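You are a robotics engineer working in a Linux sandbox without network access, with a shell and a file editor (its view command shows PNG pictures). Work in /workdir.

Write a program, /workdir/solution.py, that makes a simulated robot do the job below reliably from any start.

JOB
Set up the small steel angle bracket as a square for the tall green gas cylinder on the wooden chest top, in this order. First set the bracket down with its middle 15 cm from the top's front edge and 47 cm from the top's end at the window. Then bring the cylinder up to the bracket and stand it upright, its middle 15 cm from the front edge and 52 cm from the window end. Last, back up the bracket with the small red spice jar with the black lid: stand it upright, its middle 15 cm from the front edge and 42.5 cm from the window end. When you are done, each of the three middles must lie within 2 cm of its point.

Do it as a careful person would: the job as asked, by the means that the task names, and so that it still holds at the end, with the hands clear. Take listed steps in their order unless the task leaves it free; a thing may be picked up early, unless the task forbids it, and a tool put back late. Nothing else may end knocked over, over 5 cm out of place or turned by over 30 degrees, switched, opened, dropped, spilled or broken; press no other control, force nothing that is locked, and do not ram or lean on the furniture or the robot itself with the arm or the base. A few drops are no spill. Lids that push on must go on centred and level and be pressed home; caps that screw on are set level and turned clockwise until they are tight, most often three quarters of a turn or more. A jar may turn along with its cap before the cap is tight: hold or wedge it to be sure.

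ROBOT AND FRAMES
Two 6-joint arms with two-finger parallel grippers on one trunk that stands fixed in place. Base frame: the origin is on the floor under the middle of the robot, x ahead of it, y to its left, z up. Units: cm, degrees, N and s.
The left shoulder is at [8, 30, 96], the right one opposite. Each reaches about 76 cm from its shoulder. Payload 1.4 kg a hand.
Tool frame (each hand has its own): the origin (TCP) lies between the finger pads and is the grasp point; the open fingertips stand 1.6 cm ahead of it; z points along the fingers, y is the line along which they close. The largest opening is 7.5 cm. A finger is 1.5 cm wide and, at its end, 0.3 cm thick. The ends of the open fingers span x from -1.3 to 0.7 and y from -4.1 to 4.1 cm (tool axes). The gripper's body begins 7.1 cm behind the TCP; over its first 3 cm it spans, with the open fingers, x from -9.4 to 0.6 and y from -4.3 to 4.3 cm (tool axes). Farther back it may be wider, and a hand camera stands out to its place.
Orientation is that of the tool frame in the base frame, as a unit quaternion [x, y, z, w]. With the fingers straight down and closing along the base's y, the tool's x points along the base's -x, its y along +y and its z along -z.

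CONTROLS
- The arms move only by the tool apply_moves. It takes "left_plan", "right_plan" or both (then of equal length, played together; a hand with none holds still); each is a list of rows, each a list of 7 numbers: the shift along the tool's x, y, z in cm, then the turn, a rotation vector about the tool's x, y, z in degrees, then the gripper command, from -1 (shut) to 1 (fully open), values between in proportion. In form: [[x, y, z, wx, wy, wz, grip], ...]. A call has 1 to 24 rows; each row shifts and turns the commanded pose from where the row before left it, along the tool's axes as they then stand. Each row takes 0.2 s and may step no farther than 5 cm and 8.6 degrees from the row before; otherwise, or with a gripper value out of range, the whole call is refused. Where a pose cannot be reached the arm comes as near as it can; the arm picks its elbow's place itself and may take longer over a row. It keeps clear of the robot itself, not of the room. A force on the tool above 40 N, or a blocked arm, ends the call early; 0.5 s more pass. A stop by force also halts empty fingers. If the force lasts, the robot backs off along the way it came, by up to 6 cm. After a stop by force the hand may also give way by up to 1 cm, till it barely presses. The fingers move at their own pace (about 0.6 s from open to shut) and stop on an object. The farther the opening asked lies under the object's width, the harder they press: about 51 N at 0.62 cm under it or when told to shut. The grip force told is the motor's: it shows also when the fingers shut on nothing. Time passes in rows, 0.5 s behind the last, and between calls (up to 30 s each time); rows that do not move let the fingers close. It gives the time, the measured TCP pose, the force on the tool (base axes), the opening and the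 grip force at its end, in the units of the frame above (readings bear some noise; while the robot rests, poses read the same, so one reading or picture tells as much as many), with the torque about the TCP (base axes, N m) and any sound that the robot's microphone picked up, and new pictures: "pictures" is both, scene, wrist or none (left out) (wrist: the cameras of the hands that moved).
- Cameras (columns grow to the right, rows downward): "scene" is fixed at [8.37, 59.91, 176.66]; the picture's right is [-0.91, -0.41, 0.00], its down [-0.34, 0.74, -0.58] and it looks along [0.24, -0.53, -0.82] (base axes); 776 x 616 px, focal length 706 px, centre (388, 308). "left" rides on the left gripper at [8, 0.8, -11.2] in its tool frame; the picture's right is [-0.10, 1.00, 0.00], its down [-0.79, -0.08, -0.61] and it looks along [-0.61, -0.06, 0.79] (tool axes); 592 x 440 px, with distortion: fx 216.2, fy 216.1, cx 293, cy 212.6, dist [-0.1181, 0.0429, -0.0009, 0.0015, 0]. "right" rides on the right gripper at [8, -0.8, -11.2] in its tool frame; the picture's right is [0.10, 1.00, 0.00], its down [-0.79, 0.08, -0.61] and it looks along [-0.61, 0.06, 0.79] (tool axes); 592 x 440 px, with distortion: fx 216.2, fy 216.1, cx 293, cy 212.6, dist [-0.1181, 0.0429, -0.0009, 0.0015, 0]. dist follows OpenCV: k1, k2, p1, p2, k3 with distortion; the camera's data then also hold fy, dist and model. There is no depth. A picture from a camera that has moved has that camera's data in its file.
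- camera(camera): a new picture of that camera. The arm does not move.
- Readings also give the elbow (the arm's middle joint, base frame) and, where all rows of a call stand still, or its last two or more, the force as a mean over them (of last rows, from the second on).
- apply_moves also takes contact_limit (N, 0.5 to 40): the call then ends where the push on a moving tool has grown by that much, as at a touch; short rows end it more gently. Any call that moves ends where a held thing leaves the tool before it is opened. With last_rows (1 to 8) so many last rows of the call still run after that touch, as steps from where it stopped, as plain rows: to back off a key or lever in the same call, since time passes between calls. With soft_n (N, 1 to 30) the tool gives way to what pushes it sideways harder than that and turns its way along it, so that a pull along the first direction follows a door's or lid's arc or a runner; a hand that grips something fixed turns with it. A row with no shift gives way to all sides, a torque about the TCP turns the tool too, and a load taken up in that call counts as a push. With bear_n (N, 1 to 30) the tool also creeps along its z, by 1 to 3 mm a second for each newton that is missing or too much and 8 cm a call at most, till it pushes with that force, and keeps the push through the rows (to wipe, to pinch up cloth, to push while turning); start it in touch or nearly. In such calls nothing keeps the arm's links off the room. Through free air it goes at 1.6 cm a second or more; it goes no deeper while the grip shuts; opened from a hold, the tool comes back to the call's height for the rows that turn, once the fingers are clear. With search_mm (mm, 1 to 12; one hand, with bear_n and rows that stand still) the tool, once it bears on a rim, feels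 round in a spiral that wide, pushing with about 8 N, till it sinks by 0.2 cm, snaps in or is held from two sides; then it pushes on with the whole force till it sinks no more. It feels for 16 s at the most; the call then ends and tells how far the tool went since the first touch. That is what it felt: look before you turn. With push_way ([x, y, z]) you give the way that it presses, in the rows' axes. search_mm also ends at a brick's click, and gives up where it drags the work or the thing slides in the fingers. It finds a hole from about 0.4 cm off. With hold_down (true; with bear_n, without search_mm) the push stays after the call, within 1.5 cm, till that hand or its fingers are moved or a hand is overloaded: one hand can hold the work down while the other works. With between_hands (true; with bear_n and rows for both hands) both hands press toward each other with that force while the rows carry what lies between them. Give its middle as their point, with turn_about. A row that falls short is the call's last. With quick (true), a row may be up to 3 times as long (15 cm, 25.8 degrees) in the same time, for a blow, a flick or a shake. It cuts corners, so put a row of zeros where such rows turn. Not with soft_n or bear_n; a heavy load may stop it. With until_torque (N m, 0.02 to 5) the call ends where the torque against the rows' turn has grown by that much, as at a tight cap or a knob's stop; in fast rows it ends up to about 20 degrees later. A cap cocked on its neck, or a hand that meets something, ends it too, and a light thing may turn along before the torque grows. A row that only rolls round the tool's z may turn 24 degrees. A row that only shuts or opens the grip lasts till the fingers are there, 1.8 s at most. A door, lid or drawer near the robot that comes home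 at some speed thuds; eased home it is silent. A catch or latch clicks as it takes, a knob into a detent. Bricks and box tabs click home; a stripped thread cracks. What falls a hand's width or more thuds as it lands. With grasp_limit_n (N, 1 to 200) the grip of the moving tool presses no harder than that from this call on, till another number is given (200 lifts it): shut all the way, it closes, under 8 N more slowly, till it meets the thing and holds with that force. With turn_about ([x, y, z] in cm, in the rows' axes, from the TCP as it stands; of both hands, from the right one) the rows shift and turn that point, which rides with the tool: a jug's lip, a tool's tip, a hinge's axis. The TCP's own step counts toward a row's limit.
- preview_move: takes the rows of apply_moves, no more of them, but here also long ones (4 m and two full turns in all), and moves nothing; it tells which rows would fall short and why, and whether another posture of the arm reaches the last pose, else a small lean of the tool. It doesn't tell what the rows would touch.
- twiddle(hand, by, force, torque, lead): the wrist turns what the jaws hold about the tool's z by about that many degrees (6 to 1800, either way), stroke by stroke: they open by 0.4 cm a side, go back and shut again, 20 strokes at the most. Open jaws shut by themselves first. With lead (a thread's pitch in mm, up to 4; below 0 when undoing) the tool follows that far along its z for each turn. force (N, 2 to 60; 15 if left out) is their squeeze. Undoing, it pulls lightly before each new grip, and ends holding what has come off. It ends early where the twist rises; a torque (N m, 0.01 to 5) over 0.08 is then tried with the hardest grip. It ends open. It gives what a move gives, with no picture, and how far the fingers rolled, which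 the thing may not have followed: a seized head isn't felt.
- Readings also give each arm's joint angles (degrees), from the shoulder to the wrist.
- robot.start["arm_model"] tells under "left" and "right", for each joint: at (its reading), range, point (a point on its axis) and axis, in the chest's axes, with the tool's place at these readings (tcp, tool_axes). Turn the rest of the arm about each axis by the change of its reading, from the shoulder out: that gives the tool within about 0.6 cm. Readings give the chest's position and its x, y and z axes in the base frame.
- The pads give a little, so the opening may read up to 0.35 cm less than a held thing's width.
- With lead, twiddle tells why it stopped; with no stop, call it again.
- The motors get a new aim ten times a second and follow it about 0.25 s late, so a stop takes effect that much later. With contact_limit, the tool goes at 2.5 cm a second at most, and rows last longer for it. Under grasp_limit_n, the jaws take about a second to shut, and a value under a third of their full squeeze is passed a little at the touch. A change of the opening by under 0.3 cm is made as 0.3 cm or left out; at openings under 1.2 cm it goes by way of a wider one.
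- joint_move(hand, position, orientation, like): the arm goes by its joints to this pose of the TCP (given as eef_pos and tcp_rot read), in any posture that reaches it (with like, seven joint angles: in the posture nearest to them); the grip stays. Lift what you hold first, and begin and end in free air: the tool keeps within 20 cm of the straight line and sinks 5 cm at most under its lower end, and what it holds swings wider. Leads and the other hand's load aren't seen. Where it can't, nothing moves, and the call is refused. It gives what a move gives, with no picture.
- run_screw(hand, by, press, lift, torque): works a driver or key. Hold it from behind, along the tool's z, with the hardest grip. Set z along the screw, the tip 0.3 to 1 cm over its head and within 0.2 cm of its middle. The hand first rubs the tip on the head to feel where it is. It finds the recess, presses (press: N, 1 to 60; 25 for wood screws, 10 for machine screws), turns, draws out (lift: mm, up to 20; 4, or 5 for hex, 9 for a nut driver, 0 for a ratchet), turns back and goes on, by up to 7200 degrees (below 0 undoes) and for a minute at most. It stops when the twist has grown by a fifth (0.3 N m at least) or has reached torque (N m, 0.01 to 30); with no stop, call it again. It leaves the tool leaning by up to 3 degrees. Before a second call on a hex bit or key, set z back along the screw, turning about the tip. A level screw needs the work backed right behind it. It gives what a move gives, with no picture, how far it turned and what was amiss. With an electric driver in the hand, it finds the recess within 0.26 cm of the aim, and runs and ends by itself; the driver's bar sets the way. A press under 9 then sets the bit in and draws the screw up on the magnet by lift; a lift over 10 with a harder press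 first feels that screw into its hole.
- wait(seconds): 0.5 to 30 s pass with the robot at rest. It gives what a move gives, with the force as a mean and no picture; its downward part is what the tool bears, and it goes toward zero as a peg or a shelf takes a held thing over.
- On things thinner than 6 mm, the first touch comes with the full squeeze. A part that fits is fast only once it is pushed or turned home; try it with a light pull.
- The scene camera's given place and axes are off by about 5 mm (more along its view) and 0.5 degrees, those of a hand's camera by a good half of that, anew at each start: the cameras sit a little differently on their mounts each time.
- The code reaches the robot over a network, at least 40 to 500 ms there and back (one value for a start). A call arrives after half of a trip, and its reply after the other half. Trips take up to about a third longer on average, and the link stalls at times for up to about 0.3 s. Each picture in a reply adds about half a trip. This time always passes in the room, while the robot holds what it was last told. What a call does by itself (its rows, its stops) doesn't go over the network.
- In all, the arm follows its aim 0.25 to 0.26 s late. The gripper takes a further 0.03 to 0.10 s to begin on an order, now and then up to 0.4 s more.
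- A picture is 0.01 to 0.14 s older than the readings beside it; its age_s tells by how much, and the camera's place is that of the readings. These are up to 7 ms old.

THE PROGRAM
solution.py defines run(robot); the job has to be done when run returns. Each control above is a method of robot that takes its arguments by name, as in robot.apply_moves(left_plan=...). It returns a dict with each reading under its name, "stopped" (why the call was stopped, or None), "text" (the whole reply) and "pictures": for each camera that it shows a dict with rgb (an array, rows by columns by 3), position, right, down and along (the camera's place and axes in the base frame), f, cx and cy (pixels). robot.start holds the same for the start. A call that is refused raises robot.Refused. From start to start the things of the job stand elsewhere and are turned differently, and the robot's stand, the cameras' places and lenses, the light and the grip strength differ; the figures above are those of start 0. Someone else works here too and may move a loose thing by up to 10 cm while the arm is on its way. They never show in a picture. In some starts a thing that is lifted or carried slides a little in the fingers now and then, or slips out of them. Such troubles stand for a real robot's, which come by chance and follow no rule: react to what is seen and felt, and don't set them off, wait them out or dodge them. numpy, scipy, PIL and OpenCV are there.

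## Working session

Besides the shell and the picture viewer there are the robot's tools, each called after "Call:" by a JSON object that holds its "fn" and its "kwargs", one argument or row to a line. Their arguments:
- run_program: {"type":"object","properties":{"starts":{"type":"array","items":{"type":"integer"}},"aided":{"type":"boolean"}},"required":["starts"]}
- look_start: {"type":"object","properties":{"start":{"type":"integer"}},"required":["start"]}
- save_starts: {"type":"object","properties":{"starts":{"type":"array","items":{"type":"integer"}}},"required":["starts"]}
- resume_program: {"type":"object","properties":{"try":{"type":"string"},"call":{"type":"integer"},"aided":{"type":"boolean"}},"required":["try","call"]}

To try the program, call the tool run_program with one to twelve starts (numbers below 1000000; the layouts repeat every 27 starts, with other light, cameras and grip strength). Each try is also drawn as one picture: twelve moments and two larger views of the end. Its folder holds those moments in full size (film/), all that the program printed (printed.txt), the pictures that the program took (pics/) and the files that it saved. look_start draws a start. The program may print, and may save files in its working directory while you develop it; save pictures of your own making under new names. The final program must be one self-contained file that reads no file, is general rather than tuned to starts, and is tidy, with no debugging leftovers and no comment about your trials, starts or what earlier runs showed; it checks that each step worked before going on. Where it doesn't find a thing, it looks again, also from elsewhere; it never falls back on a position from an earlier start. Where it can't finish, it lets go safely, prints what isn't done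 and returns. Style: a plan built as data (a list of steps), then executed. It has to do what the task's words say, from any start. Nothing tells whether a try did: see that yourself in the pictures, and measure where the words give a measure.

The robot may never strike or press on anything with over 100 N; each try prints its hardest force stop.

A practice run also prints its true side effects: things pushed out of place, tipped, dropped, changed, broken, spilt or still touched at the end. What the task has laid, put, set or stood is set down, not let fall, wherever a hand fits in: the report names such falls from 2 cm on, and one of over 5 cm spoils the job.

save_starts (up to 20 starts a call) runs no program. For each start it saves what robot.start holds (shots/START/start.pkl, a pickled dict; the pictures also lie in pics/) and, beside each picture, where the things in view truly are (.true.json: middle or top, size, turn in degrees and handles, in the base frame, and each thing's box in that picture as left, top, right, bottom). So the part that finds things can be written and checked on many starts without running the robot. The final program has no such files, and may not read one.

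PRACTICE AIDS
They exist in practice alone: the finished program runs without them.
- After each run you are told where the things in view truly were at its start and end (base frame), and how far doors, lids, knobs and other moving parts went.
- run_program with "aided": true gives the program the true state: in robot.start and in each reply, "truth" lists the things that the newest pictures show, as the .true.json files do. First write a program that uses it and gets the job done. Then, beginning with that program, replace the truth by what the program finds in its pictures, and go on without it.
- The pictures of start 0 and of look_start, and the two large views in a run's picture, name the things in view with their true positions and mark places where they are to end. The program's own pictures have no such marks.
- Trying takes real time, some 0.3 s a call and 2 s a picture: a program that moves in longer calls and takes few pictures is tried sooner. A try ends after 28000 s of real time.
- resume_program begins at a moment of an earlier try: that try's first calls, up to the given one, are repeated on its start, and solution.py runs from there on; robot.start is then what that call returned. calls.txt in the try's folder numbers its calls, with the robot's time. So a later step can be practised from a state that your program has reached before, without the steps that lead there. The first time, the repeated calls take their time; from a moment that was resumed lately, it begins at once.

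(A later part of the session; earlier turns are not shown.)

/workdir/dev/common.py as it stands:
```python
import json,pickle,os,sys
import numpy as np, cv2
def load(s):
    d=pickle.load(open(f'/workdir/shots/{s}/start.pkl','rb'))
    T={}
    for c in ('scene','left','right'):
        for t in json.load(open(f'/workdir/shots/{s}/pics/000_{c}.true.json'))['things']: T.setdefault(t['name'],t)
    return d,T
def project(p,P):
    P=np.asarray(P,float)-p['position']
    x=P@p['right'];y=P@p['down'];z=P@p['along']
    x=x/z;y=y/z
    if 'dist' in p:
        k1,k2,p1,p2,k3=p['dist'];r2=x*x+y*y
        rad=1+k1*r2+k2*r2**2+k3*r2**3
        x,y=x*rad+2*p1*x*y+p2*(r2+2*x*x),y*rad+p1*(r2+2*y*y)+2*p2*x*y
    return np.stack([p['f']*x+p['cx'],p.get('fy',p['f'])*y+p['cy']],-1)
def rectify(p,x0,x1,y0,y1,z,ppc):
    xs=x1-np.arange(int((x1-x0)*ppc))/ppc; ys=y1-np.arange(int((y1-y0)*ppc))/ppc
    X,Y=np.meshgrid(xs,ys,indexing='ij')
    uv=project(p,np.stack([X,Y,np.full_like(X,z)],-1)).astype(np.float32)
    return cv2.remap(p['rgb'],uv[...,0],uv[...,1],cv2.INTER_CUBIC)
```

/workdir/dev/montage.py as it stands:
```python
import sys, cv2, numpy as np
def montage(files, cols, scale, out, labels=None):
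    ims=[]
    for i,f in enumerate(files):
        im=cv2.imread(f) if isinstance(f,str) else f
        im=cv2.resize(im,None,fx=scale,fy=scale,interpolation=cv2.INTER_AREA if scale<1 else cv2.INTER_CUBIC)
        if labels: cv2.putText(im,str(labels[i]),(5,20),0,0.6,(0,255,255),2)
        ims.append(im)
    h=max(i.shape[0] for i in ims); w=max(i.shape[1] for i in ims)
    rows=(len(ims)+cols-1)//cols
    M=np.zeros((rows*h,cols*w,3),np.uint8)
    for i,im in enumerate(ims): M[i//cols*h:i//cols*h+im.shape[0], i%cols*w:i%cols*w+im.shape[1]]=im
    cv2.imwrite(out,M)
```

```bash
cd /workdir/runs/003_start3; ls . pics film; cat calls.txt; head -30 printed.txt; python3 -c "
import pickle
L=pickle.load(open('log.pkl','rb'))
print(L[5][0]); print(L[5][1]['text']); print([k for k in L[5][1]])
for tag,r in L:
    print(tag,[t['centre'] for t in r.get('truth',[]) if t['name']=='angle bracket'], r['right_joint angles'])
"
```

```text
.:
calls.txt
film
film.png
log.pkl
pics
printed.txt
solution.py

film:
00_0s.png
01_2s.png
02_3s.png
03_9s.png
04_10s.png
05_11s.png
06_14s.png
07_15s.png
08_17s.png
09_22s.png
10_23s.png
11_23s.png

pics:
000_left.json
000_left.png
000_right.json
000_right.png
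000_scene.json
000_scene.png
001_left.json
001_left.png
001_right.json
001_right.png
001_scene.json
001_scene.png
002_left.json
002_left.png
002_right.json
002_right.png
002_scene.json
002_scene.png
005_right.json
005_right.png
005_scene.json
005_scene.png
006_right.json
006_right.png
006_scene.json
006_scene.png
007_right.json
007_right.png
007_scene.json
007_scene.png
008_right.json
008_right.png
008_scene.json
008_scene.png
010_right.json
010_right.png
010_scene.json
010_scene.png
011_right.json
011_right.png
011_scene.json
011_scene.png
012_right.json
012_right.png
012_scene.json
012_scene.png
014_left.json
014_left.png
014_scene.json
014_scene.png
015_left.json
015_left.png
015_scene.json
015_scene.png
016_left.json
016_left.png
016_scene.json
016_scene.png
1 1.7 s apply_moves
2 3.1 s apply_moves
3 4.0 s apply_moves
4 4.8 s apply_moves
5 7.3 s apply_moves
6 8.6 s apply_moves
7 9.9 s apply_moves
8 11.0 s apply_moves
9 12.5 s apply_moves
10 14.1 s apply_moves
11 15.4 s apply_moves
12 16.6 s apply_moves
13 18.1 s apply_moves
14 20.5 s apply_moves
15 21.8 s apply_moves
16 22.9 s apply_moves
up left t 1.7 p [ 25.78  30.18 100.09] err [-0.01 -0.04 -0.44] rot [0.11 0.69 0.  ] F [-2.2, 0.6, -4.1] w 7.5 0.2 None
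up right t 1.7 p [ 25.6  -30.   100.13] err [-0.11  0.   -0.29] rot [-0.    0.69 -0.  ] F [-0.1, 0.4, -1.4] w 7.5 0.1 None
t: 1.7
left_eef_pos: [25.78, 30.18, 100.09]
left_tcp_rot: [0.0, 1.0, 0.003, -0.001]
left_contact_force: [-2.2, 0.6, -4.1]
left_wrist_torque: [-0.01, 0.01, -0.04]
left_width: 7.5
left_grasp_force: 0.2
left_joint angles: [-0.2, -6.4, 0.0, 105.9, 80.6, 90.3, -0.2]
left_elbow: [5.12, 30.01, 122.2]
right_eef_pos: [25.6, -30.0, 100.13]
right_tcp_rot: [-0.004, 1.0, -0.003, -0.003]
right_contact_force: [-0.1, 0.4, -1.4]
right_wrist_torque: [0.01, 0.0, 0.01]
right_width: 7.5
right_grasp_force: 0.1
right_joint angles: [0.4, -6.5, 0.0, 105.9, 80.9, 90.3, -0.1]
right_elbow: [4.99, -29.99, 122.2]
left joints allow a turn about the tool's z of: [120.0, -130.0]
right joints allow a turn about the tool's z of: [130.0, -120.0]
chest position: [-0.02, 0.02, 96.0]
chest axes: [[1.0, 0.0, 0.0], [0.0, 1.0, 0.0], [0.0, 0.0, 1.0]]
park left t 3.1 p [ 22.04  35.88 103.92] err [ 0.04 -0.12 -0.08] rot [0.32 0.42 0.17] F [2.8, -1.1, 0.7] w 7.5 0.0 None
park right t 3.1 p [ 21.98 -30.   104.16] err [-0.02  0.    0.16] rot [0.05 0.08 0.36] F [0.7, 1.3, -0.4] w 7.5 0.1 None
still left t 4.0 p [ 22.04  35.88 103.89] err [ 0.04 -0.12 -0.11] rot [0.43 0.3  0.19] F [1.5, -1.3, 0.9] w 7.5 0.0 None
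still right t 4.0 p [ 21.97 -30.   104.16] err [-0.03  0.    0.16] rot [-0.04  0.08  0.23] F [0.4, 1.7, 1.4] w 7.5 0.0 None
still left t 4.8 p [ 22.04  35.88 103.89] err [ 0.04 -0.12 -0.11] rot [0.43 0.3  0.19] F [1.9, -0.8, 2.0] w 7.5 0.1 None
still right t 4.8 p [ 21.97 -30.   104.15] err [-0.03  0.    0.15] rot [-0.04  0.08  0.23] F [0.8, 1.0, 1.5] w 7.5 0.2 None
br0_10 right t 7.3 p [ 40.7  -17.8  101.72] err [-4.8  -3.2   0.72] rot [ 1.03 -5.18 -5.39] F [-3.2, -1.5, -0.8] w 7.5 0.1 None
br0_10
t: 7.3
left_eef_pos: [22.03, 35.89, 103.88]
left_tcp_rot: [-0.001, 0.985, 0.004, 0.171]
left_contact_force: [1.5, -0.8, 1.3]
left_wrist_torque: [-0.01, 0.05, 0.06]
left_width: 7.5
left_grasp_force: 0.0
left_joint angles: [-21.6, -27.9, 0.0, 111.5, 77.9, 83.2, -20.3]
left_elbow: [-3.59, 26.19, 119.29]
right_eef_pos: [40.7, -17.8, 101.72]
right_tcp_rot: [-0.17, 0.984, -0.001, 0.046]
right_contact_force: [-3.2, -1.5, -0.8]
right_wrist_torque: [-0.01, -0.05, -0.03]
right_width: 7.5
right_grasp_force: 0.1
right_joint angles: [19.8, 28.8, 0.0, 59.1, 87.0, 91.0, 0.2]
right_elbow: [19.92, -25.01, 119.11]
right hand out of reach, approached as far as the arm can: row 9 (row 9: joint 4 at its end (1 is at the shoulder); short by 2.8 cm and 3.0 degrees)
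right joints allow a turn about the tool's z of: [120.0, -120.0]
chest position: [-0.02, 0.02, 96.0]
chest axes: [[1.0, 0.0, 0.0], [0.0, 1.0, 0.0], [0.0, 0.0, 1.0]]
['stopped', 'text', 't', 'left_eef_pos', 'left_tcp_rot', 'left_contact_force', 'left_wrist_torque', 'left_width', 'left_grasp_force', 'left_joint angles', 'left_elbow', 'right_eef_pos', 'right_tcp_rot', 'right_contact_force', 'right_wrist_torque', 'right_width', 'right_grasp_force', 'right_joint angles', 'right_elbow', 'right hand out of reach, approached as far as the arm can', "right joints allow a turn about the tool's z of", 'chest position', 'chest axes', 'truth', 'pictures']
start [[45.5, -14.6, 90.0]] [0.3, 8.0, 0.0, 118.3, 53.4, 90.3, -0.2]
up [[45.5, -14.6, 90.0]] [0.4, -6.5, 0.0, 105.9, 80.9, 90.3, -0.1]
park [[45.5, -14.6, 90.0]] [0.0, -30.6, 0.0, 112.2, 78.5, 89.9, -0.3]
still [[45.5, -14.6, 90.0]] [0.0, -30.6, 0.0, 112.2, 78.5, 90.0, -0.2]
still [[45.5, -14.6, 90.0]] [0.0, -30.6, 0.0, 112.2, 78.5, 90.0, -0.2]
br0_10 [[45.5, -14.6, 90.0]] [19.8, 28.8, 0.0, 59.1, 87.0, 91.0, 0.2]
br20_10 [[45.5, -14.6, 90.0]] [19.7, 1.5, 0.0, 98.2, 56.4, 90.6, -0.4]
br35_10 [[45.5, -14.6, 90.0]] [19.6, -16.7, 0.0, 121.8, 35.9, 90.5, -0.5]
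br35_5 [[45.2, -14.1, 90.0]] [19.8, -9.0, 0.0, 124.3, 25.0, 90.5, -0.5]
off [[41.7, -7.5, 90.0]] [33.7, -16.1, 0.0, 115.2, 48.3, 112.3, 32.2]
jar20_10 [[41.7, -7.5, 90.0]] [5.3, 3.4, 0.0, 88.6, 63.2, 88.1, -4.2]
jar35_10 [[41.7, -7.5, 90.0]] [4.1, -14.4, 0.0, 112.8, 42.8, 86.3, -4.6]
jar35_6 [[41.7, -7.5, 90.0]] [4.4, -9.8, 0.0, 115.4, 34.7, 86.4, -4.3]
off [[41.7, -7.5, 90.0]] [11.5, -26.4, 0.0, 113.2, 54.0, 90.7, 1.2]
cyl60_12 [[41.7, -7.5, 90.0]] [11.5, -26.4, 0.0, 113.2, 54.0, 90.7, 1.2]
cyl75_12 [[41.7, -7.5, 90.0]] [11.6, -26.4, 0.0, 113.2, 54.0, 90.7, 1.2]
cyl75_7 [[41.7, -7.5, 90.0]] [11.5, -26.4, 0.0, 113.2, 54.0, 90.7, 1.2]
```

View /workdir/runs/003_start3/film.png

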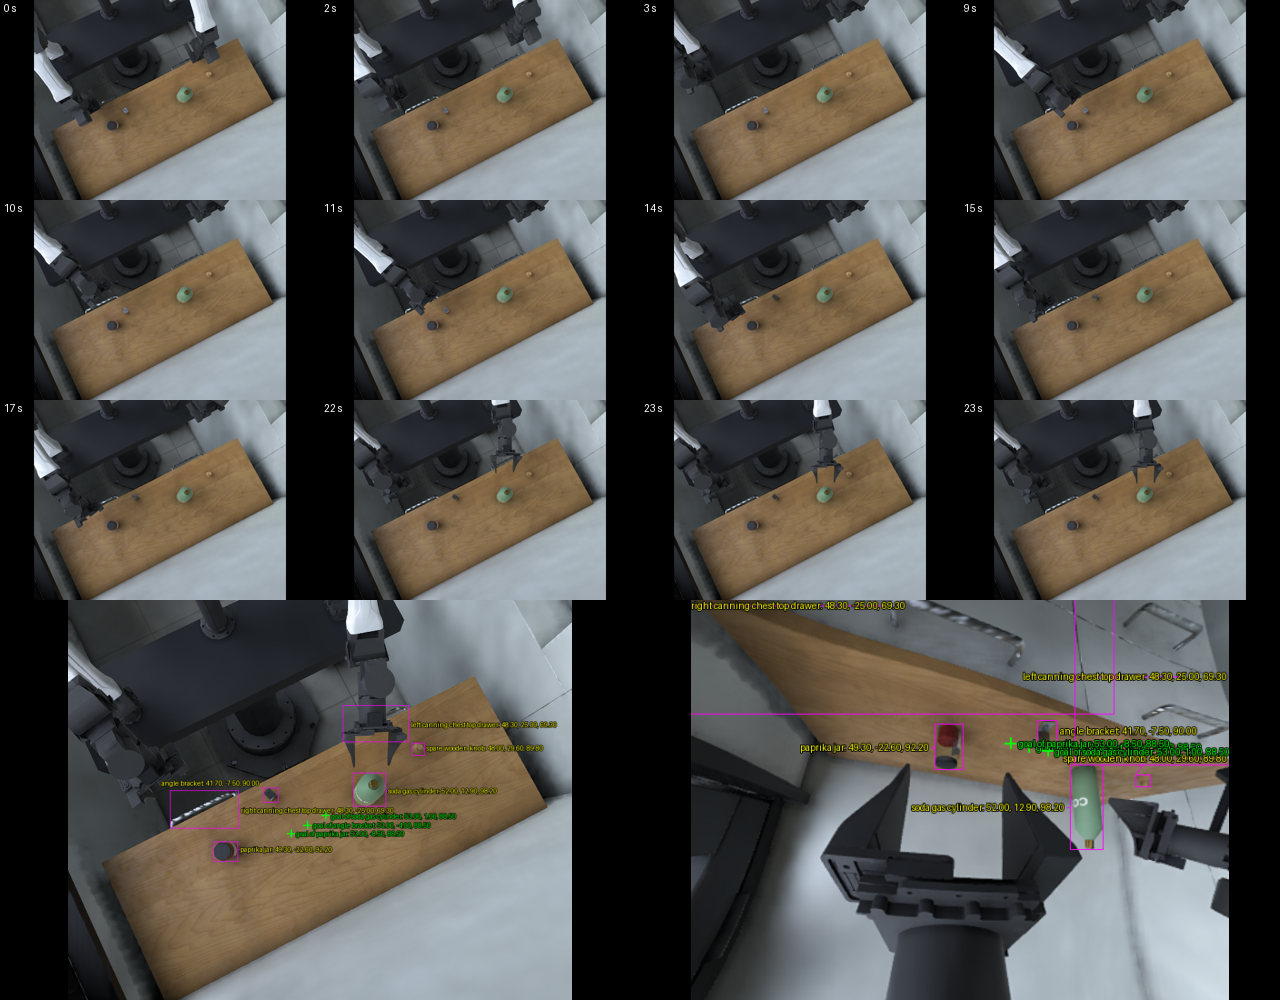

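```bash
cd /workdir/dev; python3 -c "
from montage import *
P='../runs/003_start3/pics/'
F=['002_right','002_left','005_right','007_right','008_right','012_right','014_left','015_left','016_left']
montage([P+f+'.png' for f in F],3,1,'/tmp/m1.png',F)
"
```

```text
(no output)
```

View /tmp/m1.png

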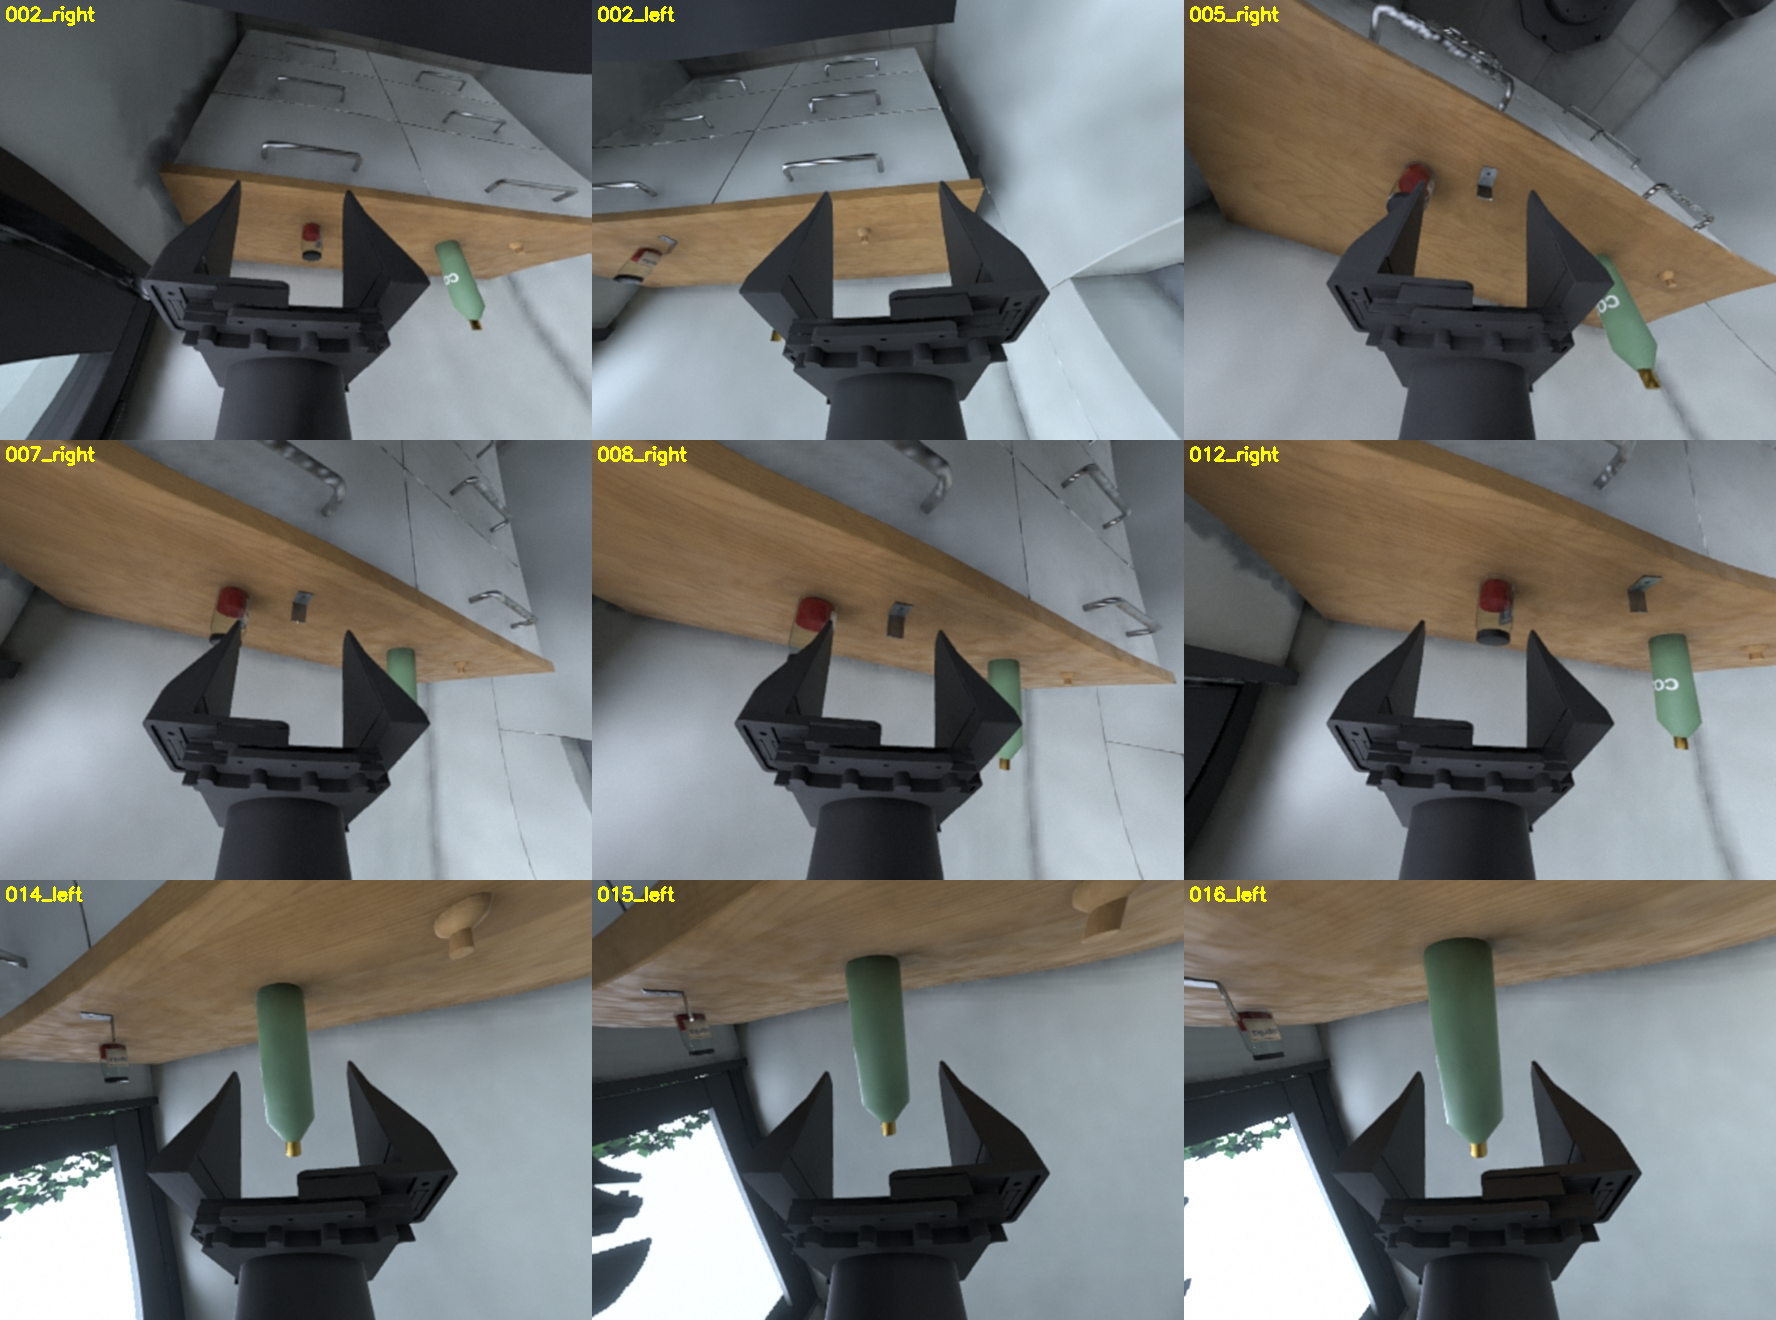

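```bash
cd /workdir/dev; cat >> common.py <<'E'
def ring(c,r,z,n=48):
    a=np.linspace(0,2*np.pi,n); return np.c_[c[0]+r*np.cos(a),c[1]+r*np.sin(a),np.full(n,z)]
def seg(a,b,n=60): return np.linspace(a,b,n)
def true_curves(T):
    C=[]
    cx,cy,z=T['canning chest top']['top']
    P=[[cx-17,cy-51,z],[cx-17,cy+51,z],[cx+20,cy+51,z],[cx+20,cy-51,z]]
    for i in range(4): C.append(seg(P[i],P[(i+1)%4],200))
    if 'soda gas cylinder' in T:
        c=T['soda gas cylinder']['centre']; z0=c[2]-9.7
        C+=[ring(c,2.9,z0),ring(c,2.9,z0+15),ring(c,0.9,z0+19.4)]
    if 'paprika jar' in T:
        c=T['paprika jar']['centre']; z0=c[2]-3.75
        C+=[ring(c,2.2,z0),ring(c,2.1,z0+7.5)]
    if 'angle bracket' in T:
        t=T['angle bracket'];c=np.array(t['centre']);a=np.radians(t['yaw']);R=np.array([[np.cos(a),-np.sin(a),0],[np.sin(a),np.cos(a),0],[0,0,1]])
        L=np.array([[1.5,1,-1.5],[-1.5,1,-1.5],[-1.5,1,1.5],[-1.5,-1,1.5],[-1.5,-1,-1.5],[1.5,-1,-1.5],[1.5,1,-1.5]])
        C.append(L@R.T+c)
    return C
def overlay(p,C,k=1,col=(0,255,255),im=None):
    if im is None: im=cv2.resize(p['rgb'][...,::-1],None,fx=k,fy=k,interpolation=cv2.INTER_CUBIC).copy()
    for c in C:
        Q=np.asarray(c)-p['position']; z=Q@p['along']
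        ok=(z>0.45*np.linalg.norm(Q,axis=1))
        uv=(project(p,c)+0.5)*k-0.5
        for i in range(len(c)-1):
            if ok[i] and ok[i+1]: cv2.line(im,tuple(np.round(uv[i]*16).astype(int)),tuple(np.round(uv[i+1]*16).astype(int)),col,1,cv2.LINE_AA,4)
    return im
def runlog(name):
    L=pickle.load(open(f'/workdir/runs/{name}/log.pkl','rb')); T={}; out=[]
    for tag,r in L:
        T=dict(T)
        for t in r.get('truth') or []: T[t['name']]=t
        out.append((tag,r,T))
    return out
E
python3 -c "
from common import *; from montage import *
L=runlog('003_start3')
ims=[];lab=[]
for i,c in ((2,'right'),(2,'left'),(5,'right'),(7,'right'),(8,'right'),(12,'right'),(14,'left'),(15,'left'),(16,'left')):
    tag,r,T=L[i]; ims.append(overlay(r['pictures'][c],true_curves(T))); lab.append(tag)
montage(ims,3,1,'/tmp/m1.png',lab)
"
```

```text
(no output)
```

View /tmp/m1.png

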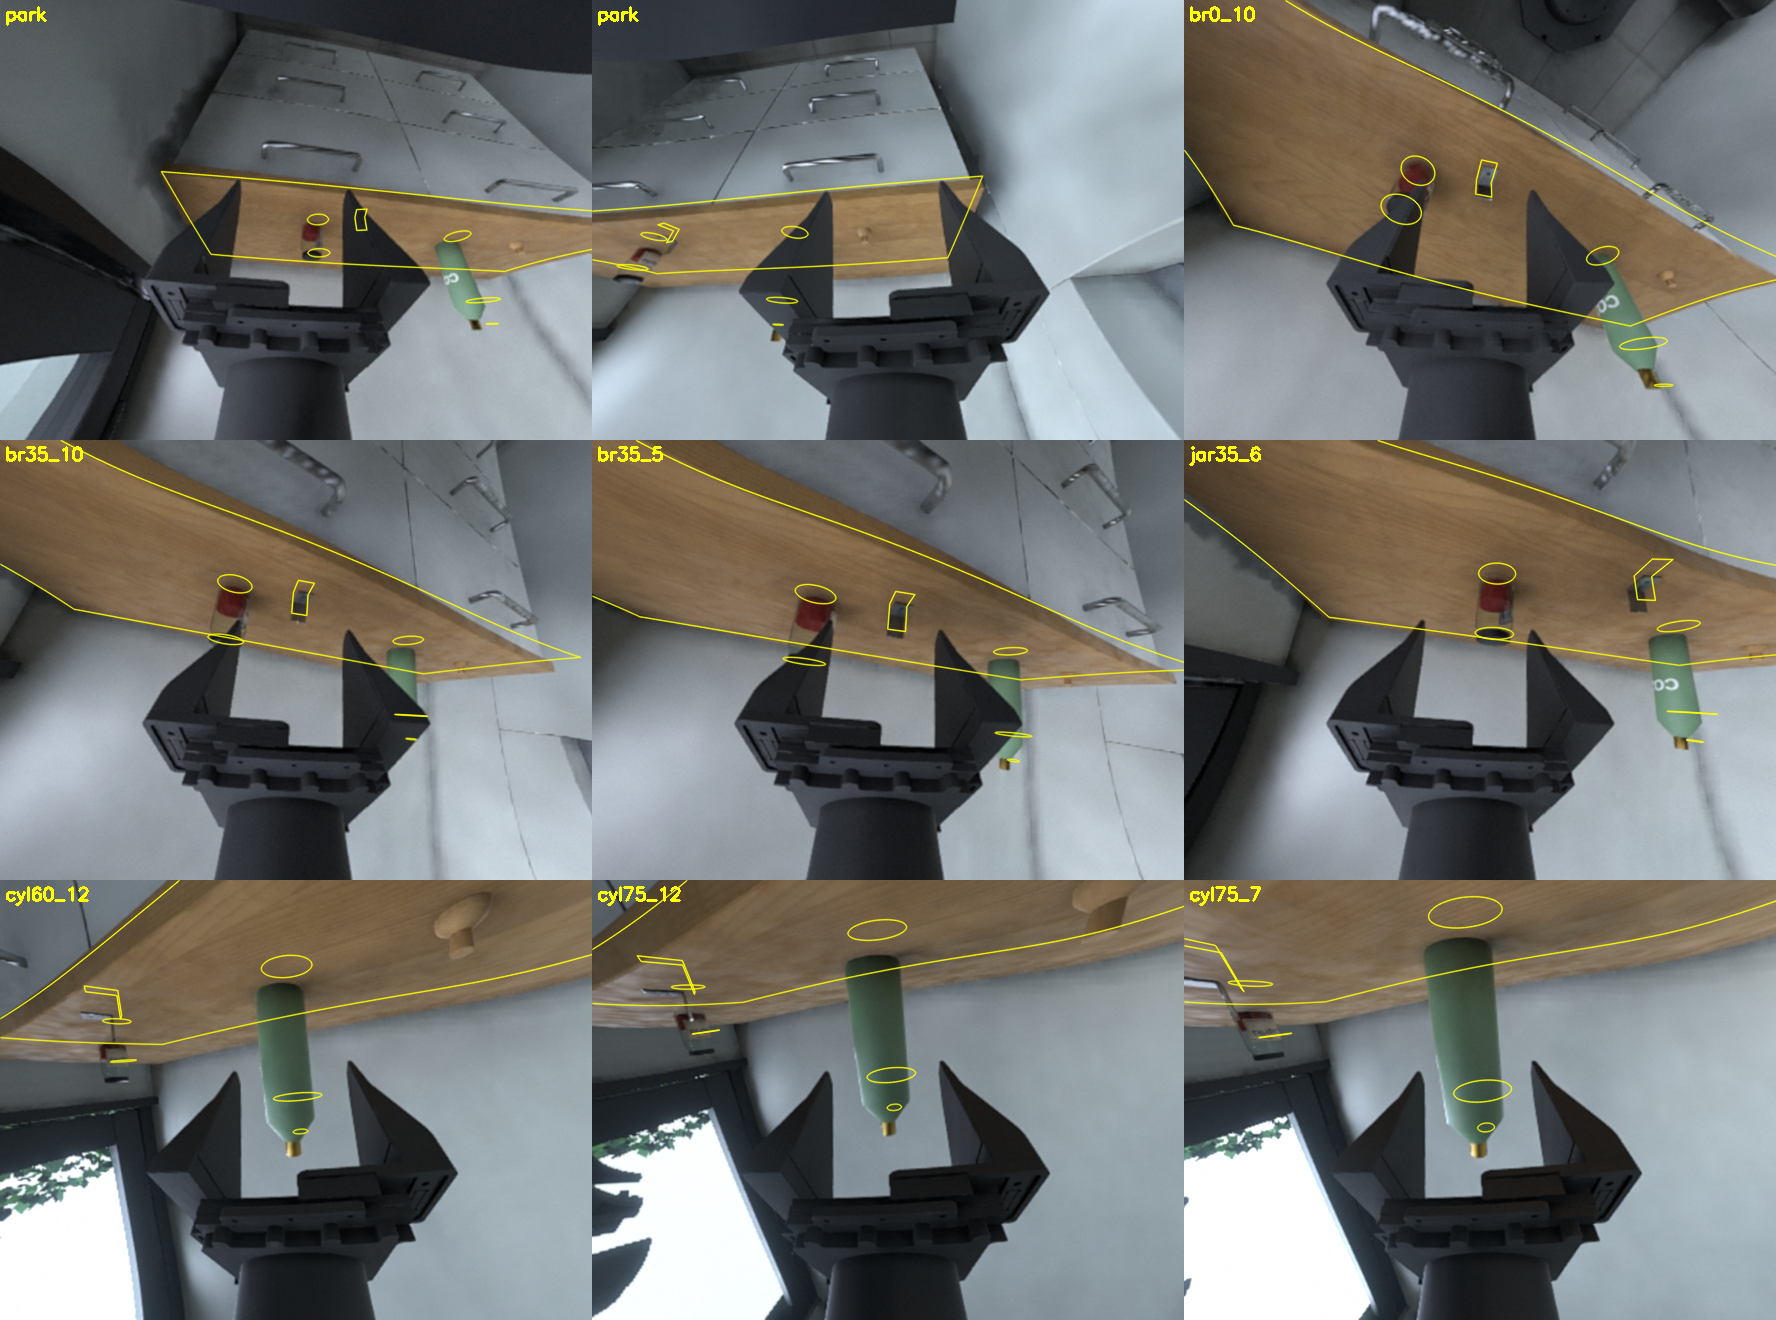

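```bash
cd /workdir/dev; python3 -c "
from common import *; from montage import *
ims=[];lab=[]
for s in range(0,40):
    d,T=load(s); p=d['pictures']['scene']
    m=(np.array(T['angle bracket']['centre'])+np.array(T['paprika jar']['centre']))/2
    u,v=project(p,m).astype(int)
    im=np.pad(p['rgb'][...,::-1],((100,100),(100,100),(0,0)))[v+100-55:v+100+55,u+100-55:u+100+55].copy()
    ims.append(im); lab.append(s)
montage(ims,8,2.2,'/tmp/m1.png',lab)
L=runlog('003_start3')
a=L[12][1]['pictures']['right']['rgb'][110:220,270:490][::-1,::-1,::-1]
b=L[8][1]['pictures']['right']['rgb'][130:240,160:380][::-1,::-1,::-1]
c=L[14][1]['pictures']['left']['rgb'][90:290,60:340][::-1,::-1,::-1]
d=L[16][1]['pictures']['left']['rgb'][50:290,0:340][::-1,::-1,::-1]
montage([cv2.resize(a,None,fx=4,fy=4,interpolation=2),cv2.resize(b,None,fx=4,fy=4,interpolation=2),cv2.resize(c,None,fx=3,fy=3,interpolation=2),cv2.resize(d,None,fx=2.5,fy=2.5,interpolation=2)],2,1,'/tmp/m2.png')
"
```

```text
(no output)
```

View /tmp/m1.png

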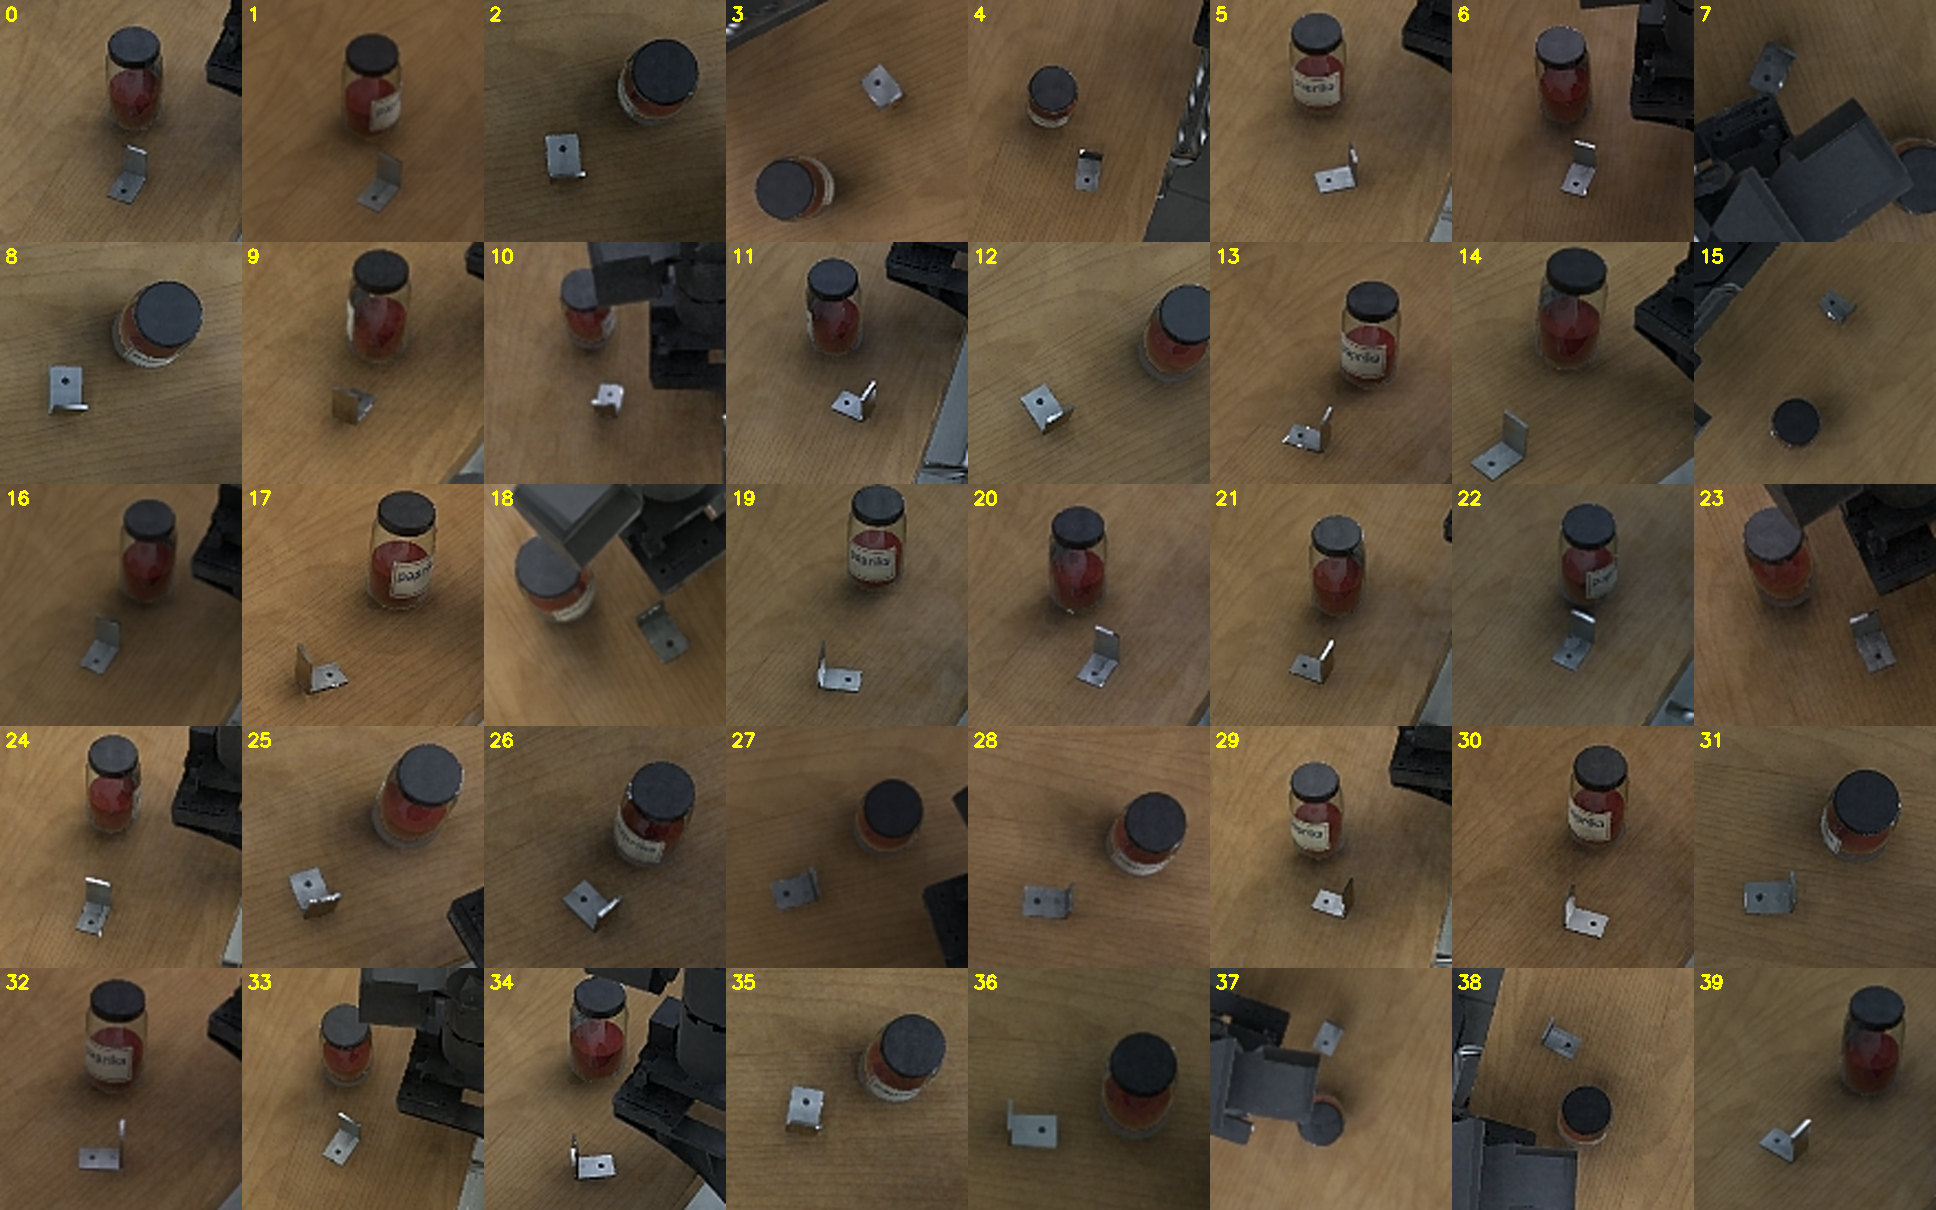

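View /tmp/m2.png

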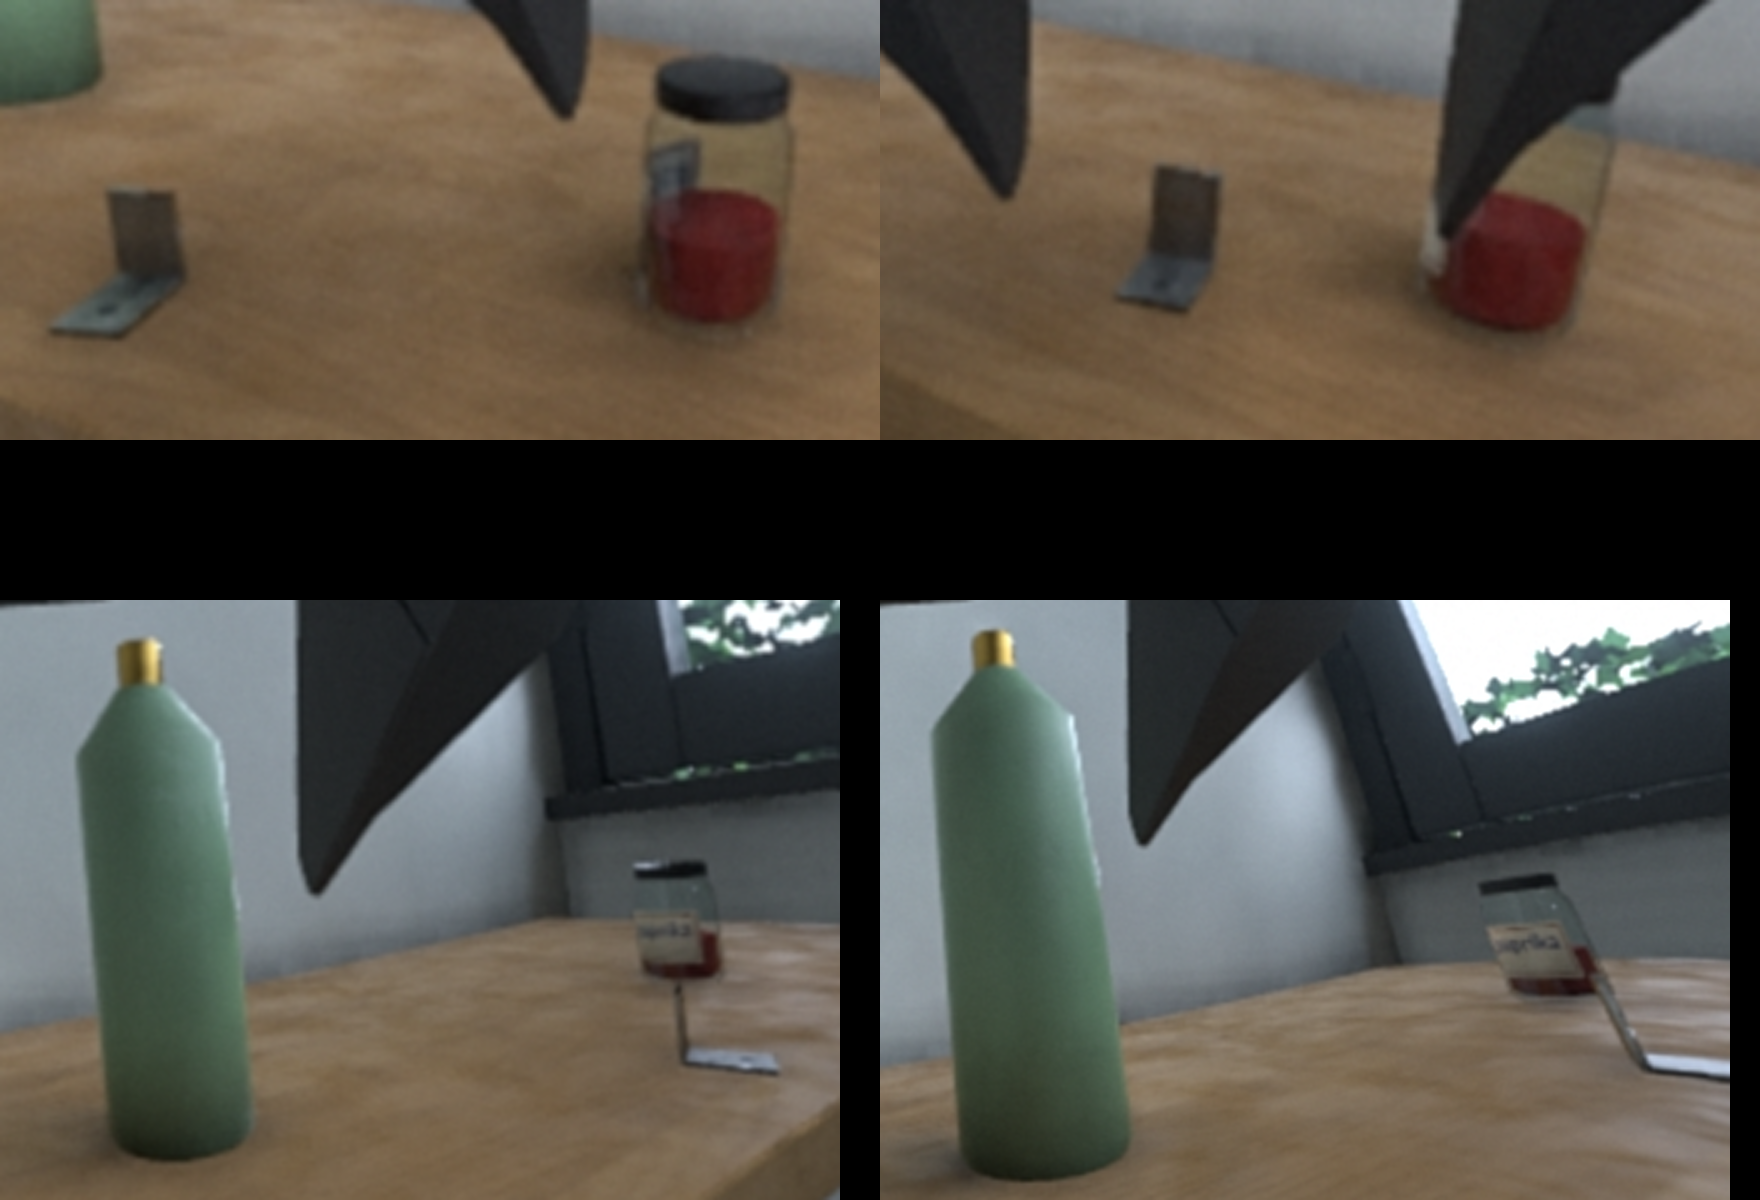

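```bash
cd /workdir/dev; python3 -c "
from common import *; from montage import *
import matplotlib
" 2>&1; cat > /tmp/chroma.py <<'E'
import sys; sys.path.insert(0,'/workdir/dev')
from common import *; from montage import *
np.set_printoptions(precision=2,suppress=True,linewidth=200)
ims=[];lab=[]
def chroma(rgb):
    L=np.log(cv2.GaussianBlur(rgb.astype(np.float32),(0,0),0.7)+6)
    return np.dstack([L[...,0]-L[...,1],L[...,2]-L[...,1],L[...,1]])
def show(p,T,l):
    c=chroma(p['rgb']); cx,cy,z=T['canning chest top']['top']
    X,Y=np.meshgrid(np.arange(-12,16,1.),np.arange(-45,45,1.))
    P=np.stack([X+cx,Y+cy,X*0+z],-1).reshape(-1,3)
    Q=P-p['position'];ok=Q@p['along']>0.5*np.linalg.norm(Q,axis=1)
    uv=project(p,P[ok]).astype(int); H,W=c.shape[:2]
    uv=uv[(uv[:,0]>=0)&(uv[:,0]<W)&(uv[:,1]>=0)&(uv[:,1]<H)]
    v=c[uv[:,1],uv[:,0]]; v=v[v[:,0]-v[:,1]>0.35]; w=np.median(v,0)
    hist=np.histogram2d(c[...,1].ravel()-w[1],c[...,0].ravel()-w[0],bins=300,range=[[-0.8,1.0],[-0.9,0.9]])[0]
    im=cv2.applyColorMap(np.uint8(np.clip(np.log1p(hist)*45,0,255)),cv2.COLORMAP_INFERNO)
    for g in np.arange(-0.8,1,0.2):
        cv2.line(im,(0,int((g+0.8)/1.8*300)),(300,int((g+0.8)/1.8*300)),(70,70,70) if abs(g)>.01 else (0,200,0),1)
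        cv2.line(im,(int((g+0.9)/1.8*300),0),(int((g+0.9)/1.8*300),300),(70,70,70) if abs(g)>.01 else (0,200,0),1)
    ims.append(im);lab.append(l); print(l,w,v.std(0))
for s in (0,1,2,3,6,14,15,17,18,23,27,36):
    d,T=load(s); show(d['pictures']['scene'],T,s)
L=runlog('003_start3')
for i,c in ((2,'right'),(7,'right'),(12,'right'),(14,'left'),(16,'left'),(2,'left')):
    show(L[i][1]['pictures'][c],L[i][2],c+str(i))
montage(ims,6,1,'/tmp/m1.png',lab)
E
python3 /tmp/chroma.py
```

```text
Traceback (most recent call last):
  File "<string>", line 3, in <module>
    import matplotlib
ModuleNotFoundError: No module named 'matplotlib'
0 [ 0.17 -0.32  4.72] [0.03 0.04 0.18]
1 [ 0.25 -0.41  4.45] [0.04 0.04 0.14]
2 [ 0.14 -0.32  4.51] [0.02 0.03 0.12]
3 [ 0.23 -0.36  4.63] [0.02 0.04 0.11]
6 [ 0.23 -0.34  4.44] [0.04 0.05 0.18]
14 [ 0.15 -0.32  4.63] [0.05 0.04 0.18]
15 [ 0.15 -0.32  4.56] [0.01 0.03 0.09]
17 [ 0.25 -0.42  4.77] [0.03 0.05 0.18]
18 [ 0.21 -0.37  4.79] [0.02 0.05 0.13]
23 [ 0.23 -0.36  4.49] [0.03 0.04 0.14]
27 [ 0.21 -0.34  4.44] [0.02 0.03 0.13]
36 [ 0.14 -0.35  4.46] [0.03 0.03 0.13]
right2 [ 0.2  -0.28  4.79] [0.08 0.04 0.19]
right7 [ 0.19 -0.27  4.72] [0.09 0.04 0.19]
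right12 [ 0.19 -0.27  4.72] [0.09 0.05 0.21]
left14 [ 0.16 -0.25  4.65] [0.02 0.03 0.09]
left16 [ 0.15 -0.24  4.68] [0.01 0.02 0.07]
left2 [ 0.18 -0.29  4.85] [0.05 0.04 0.15]
```

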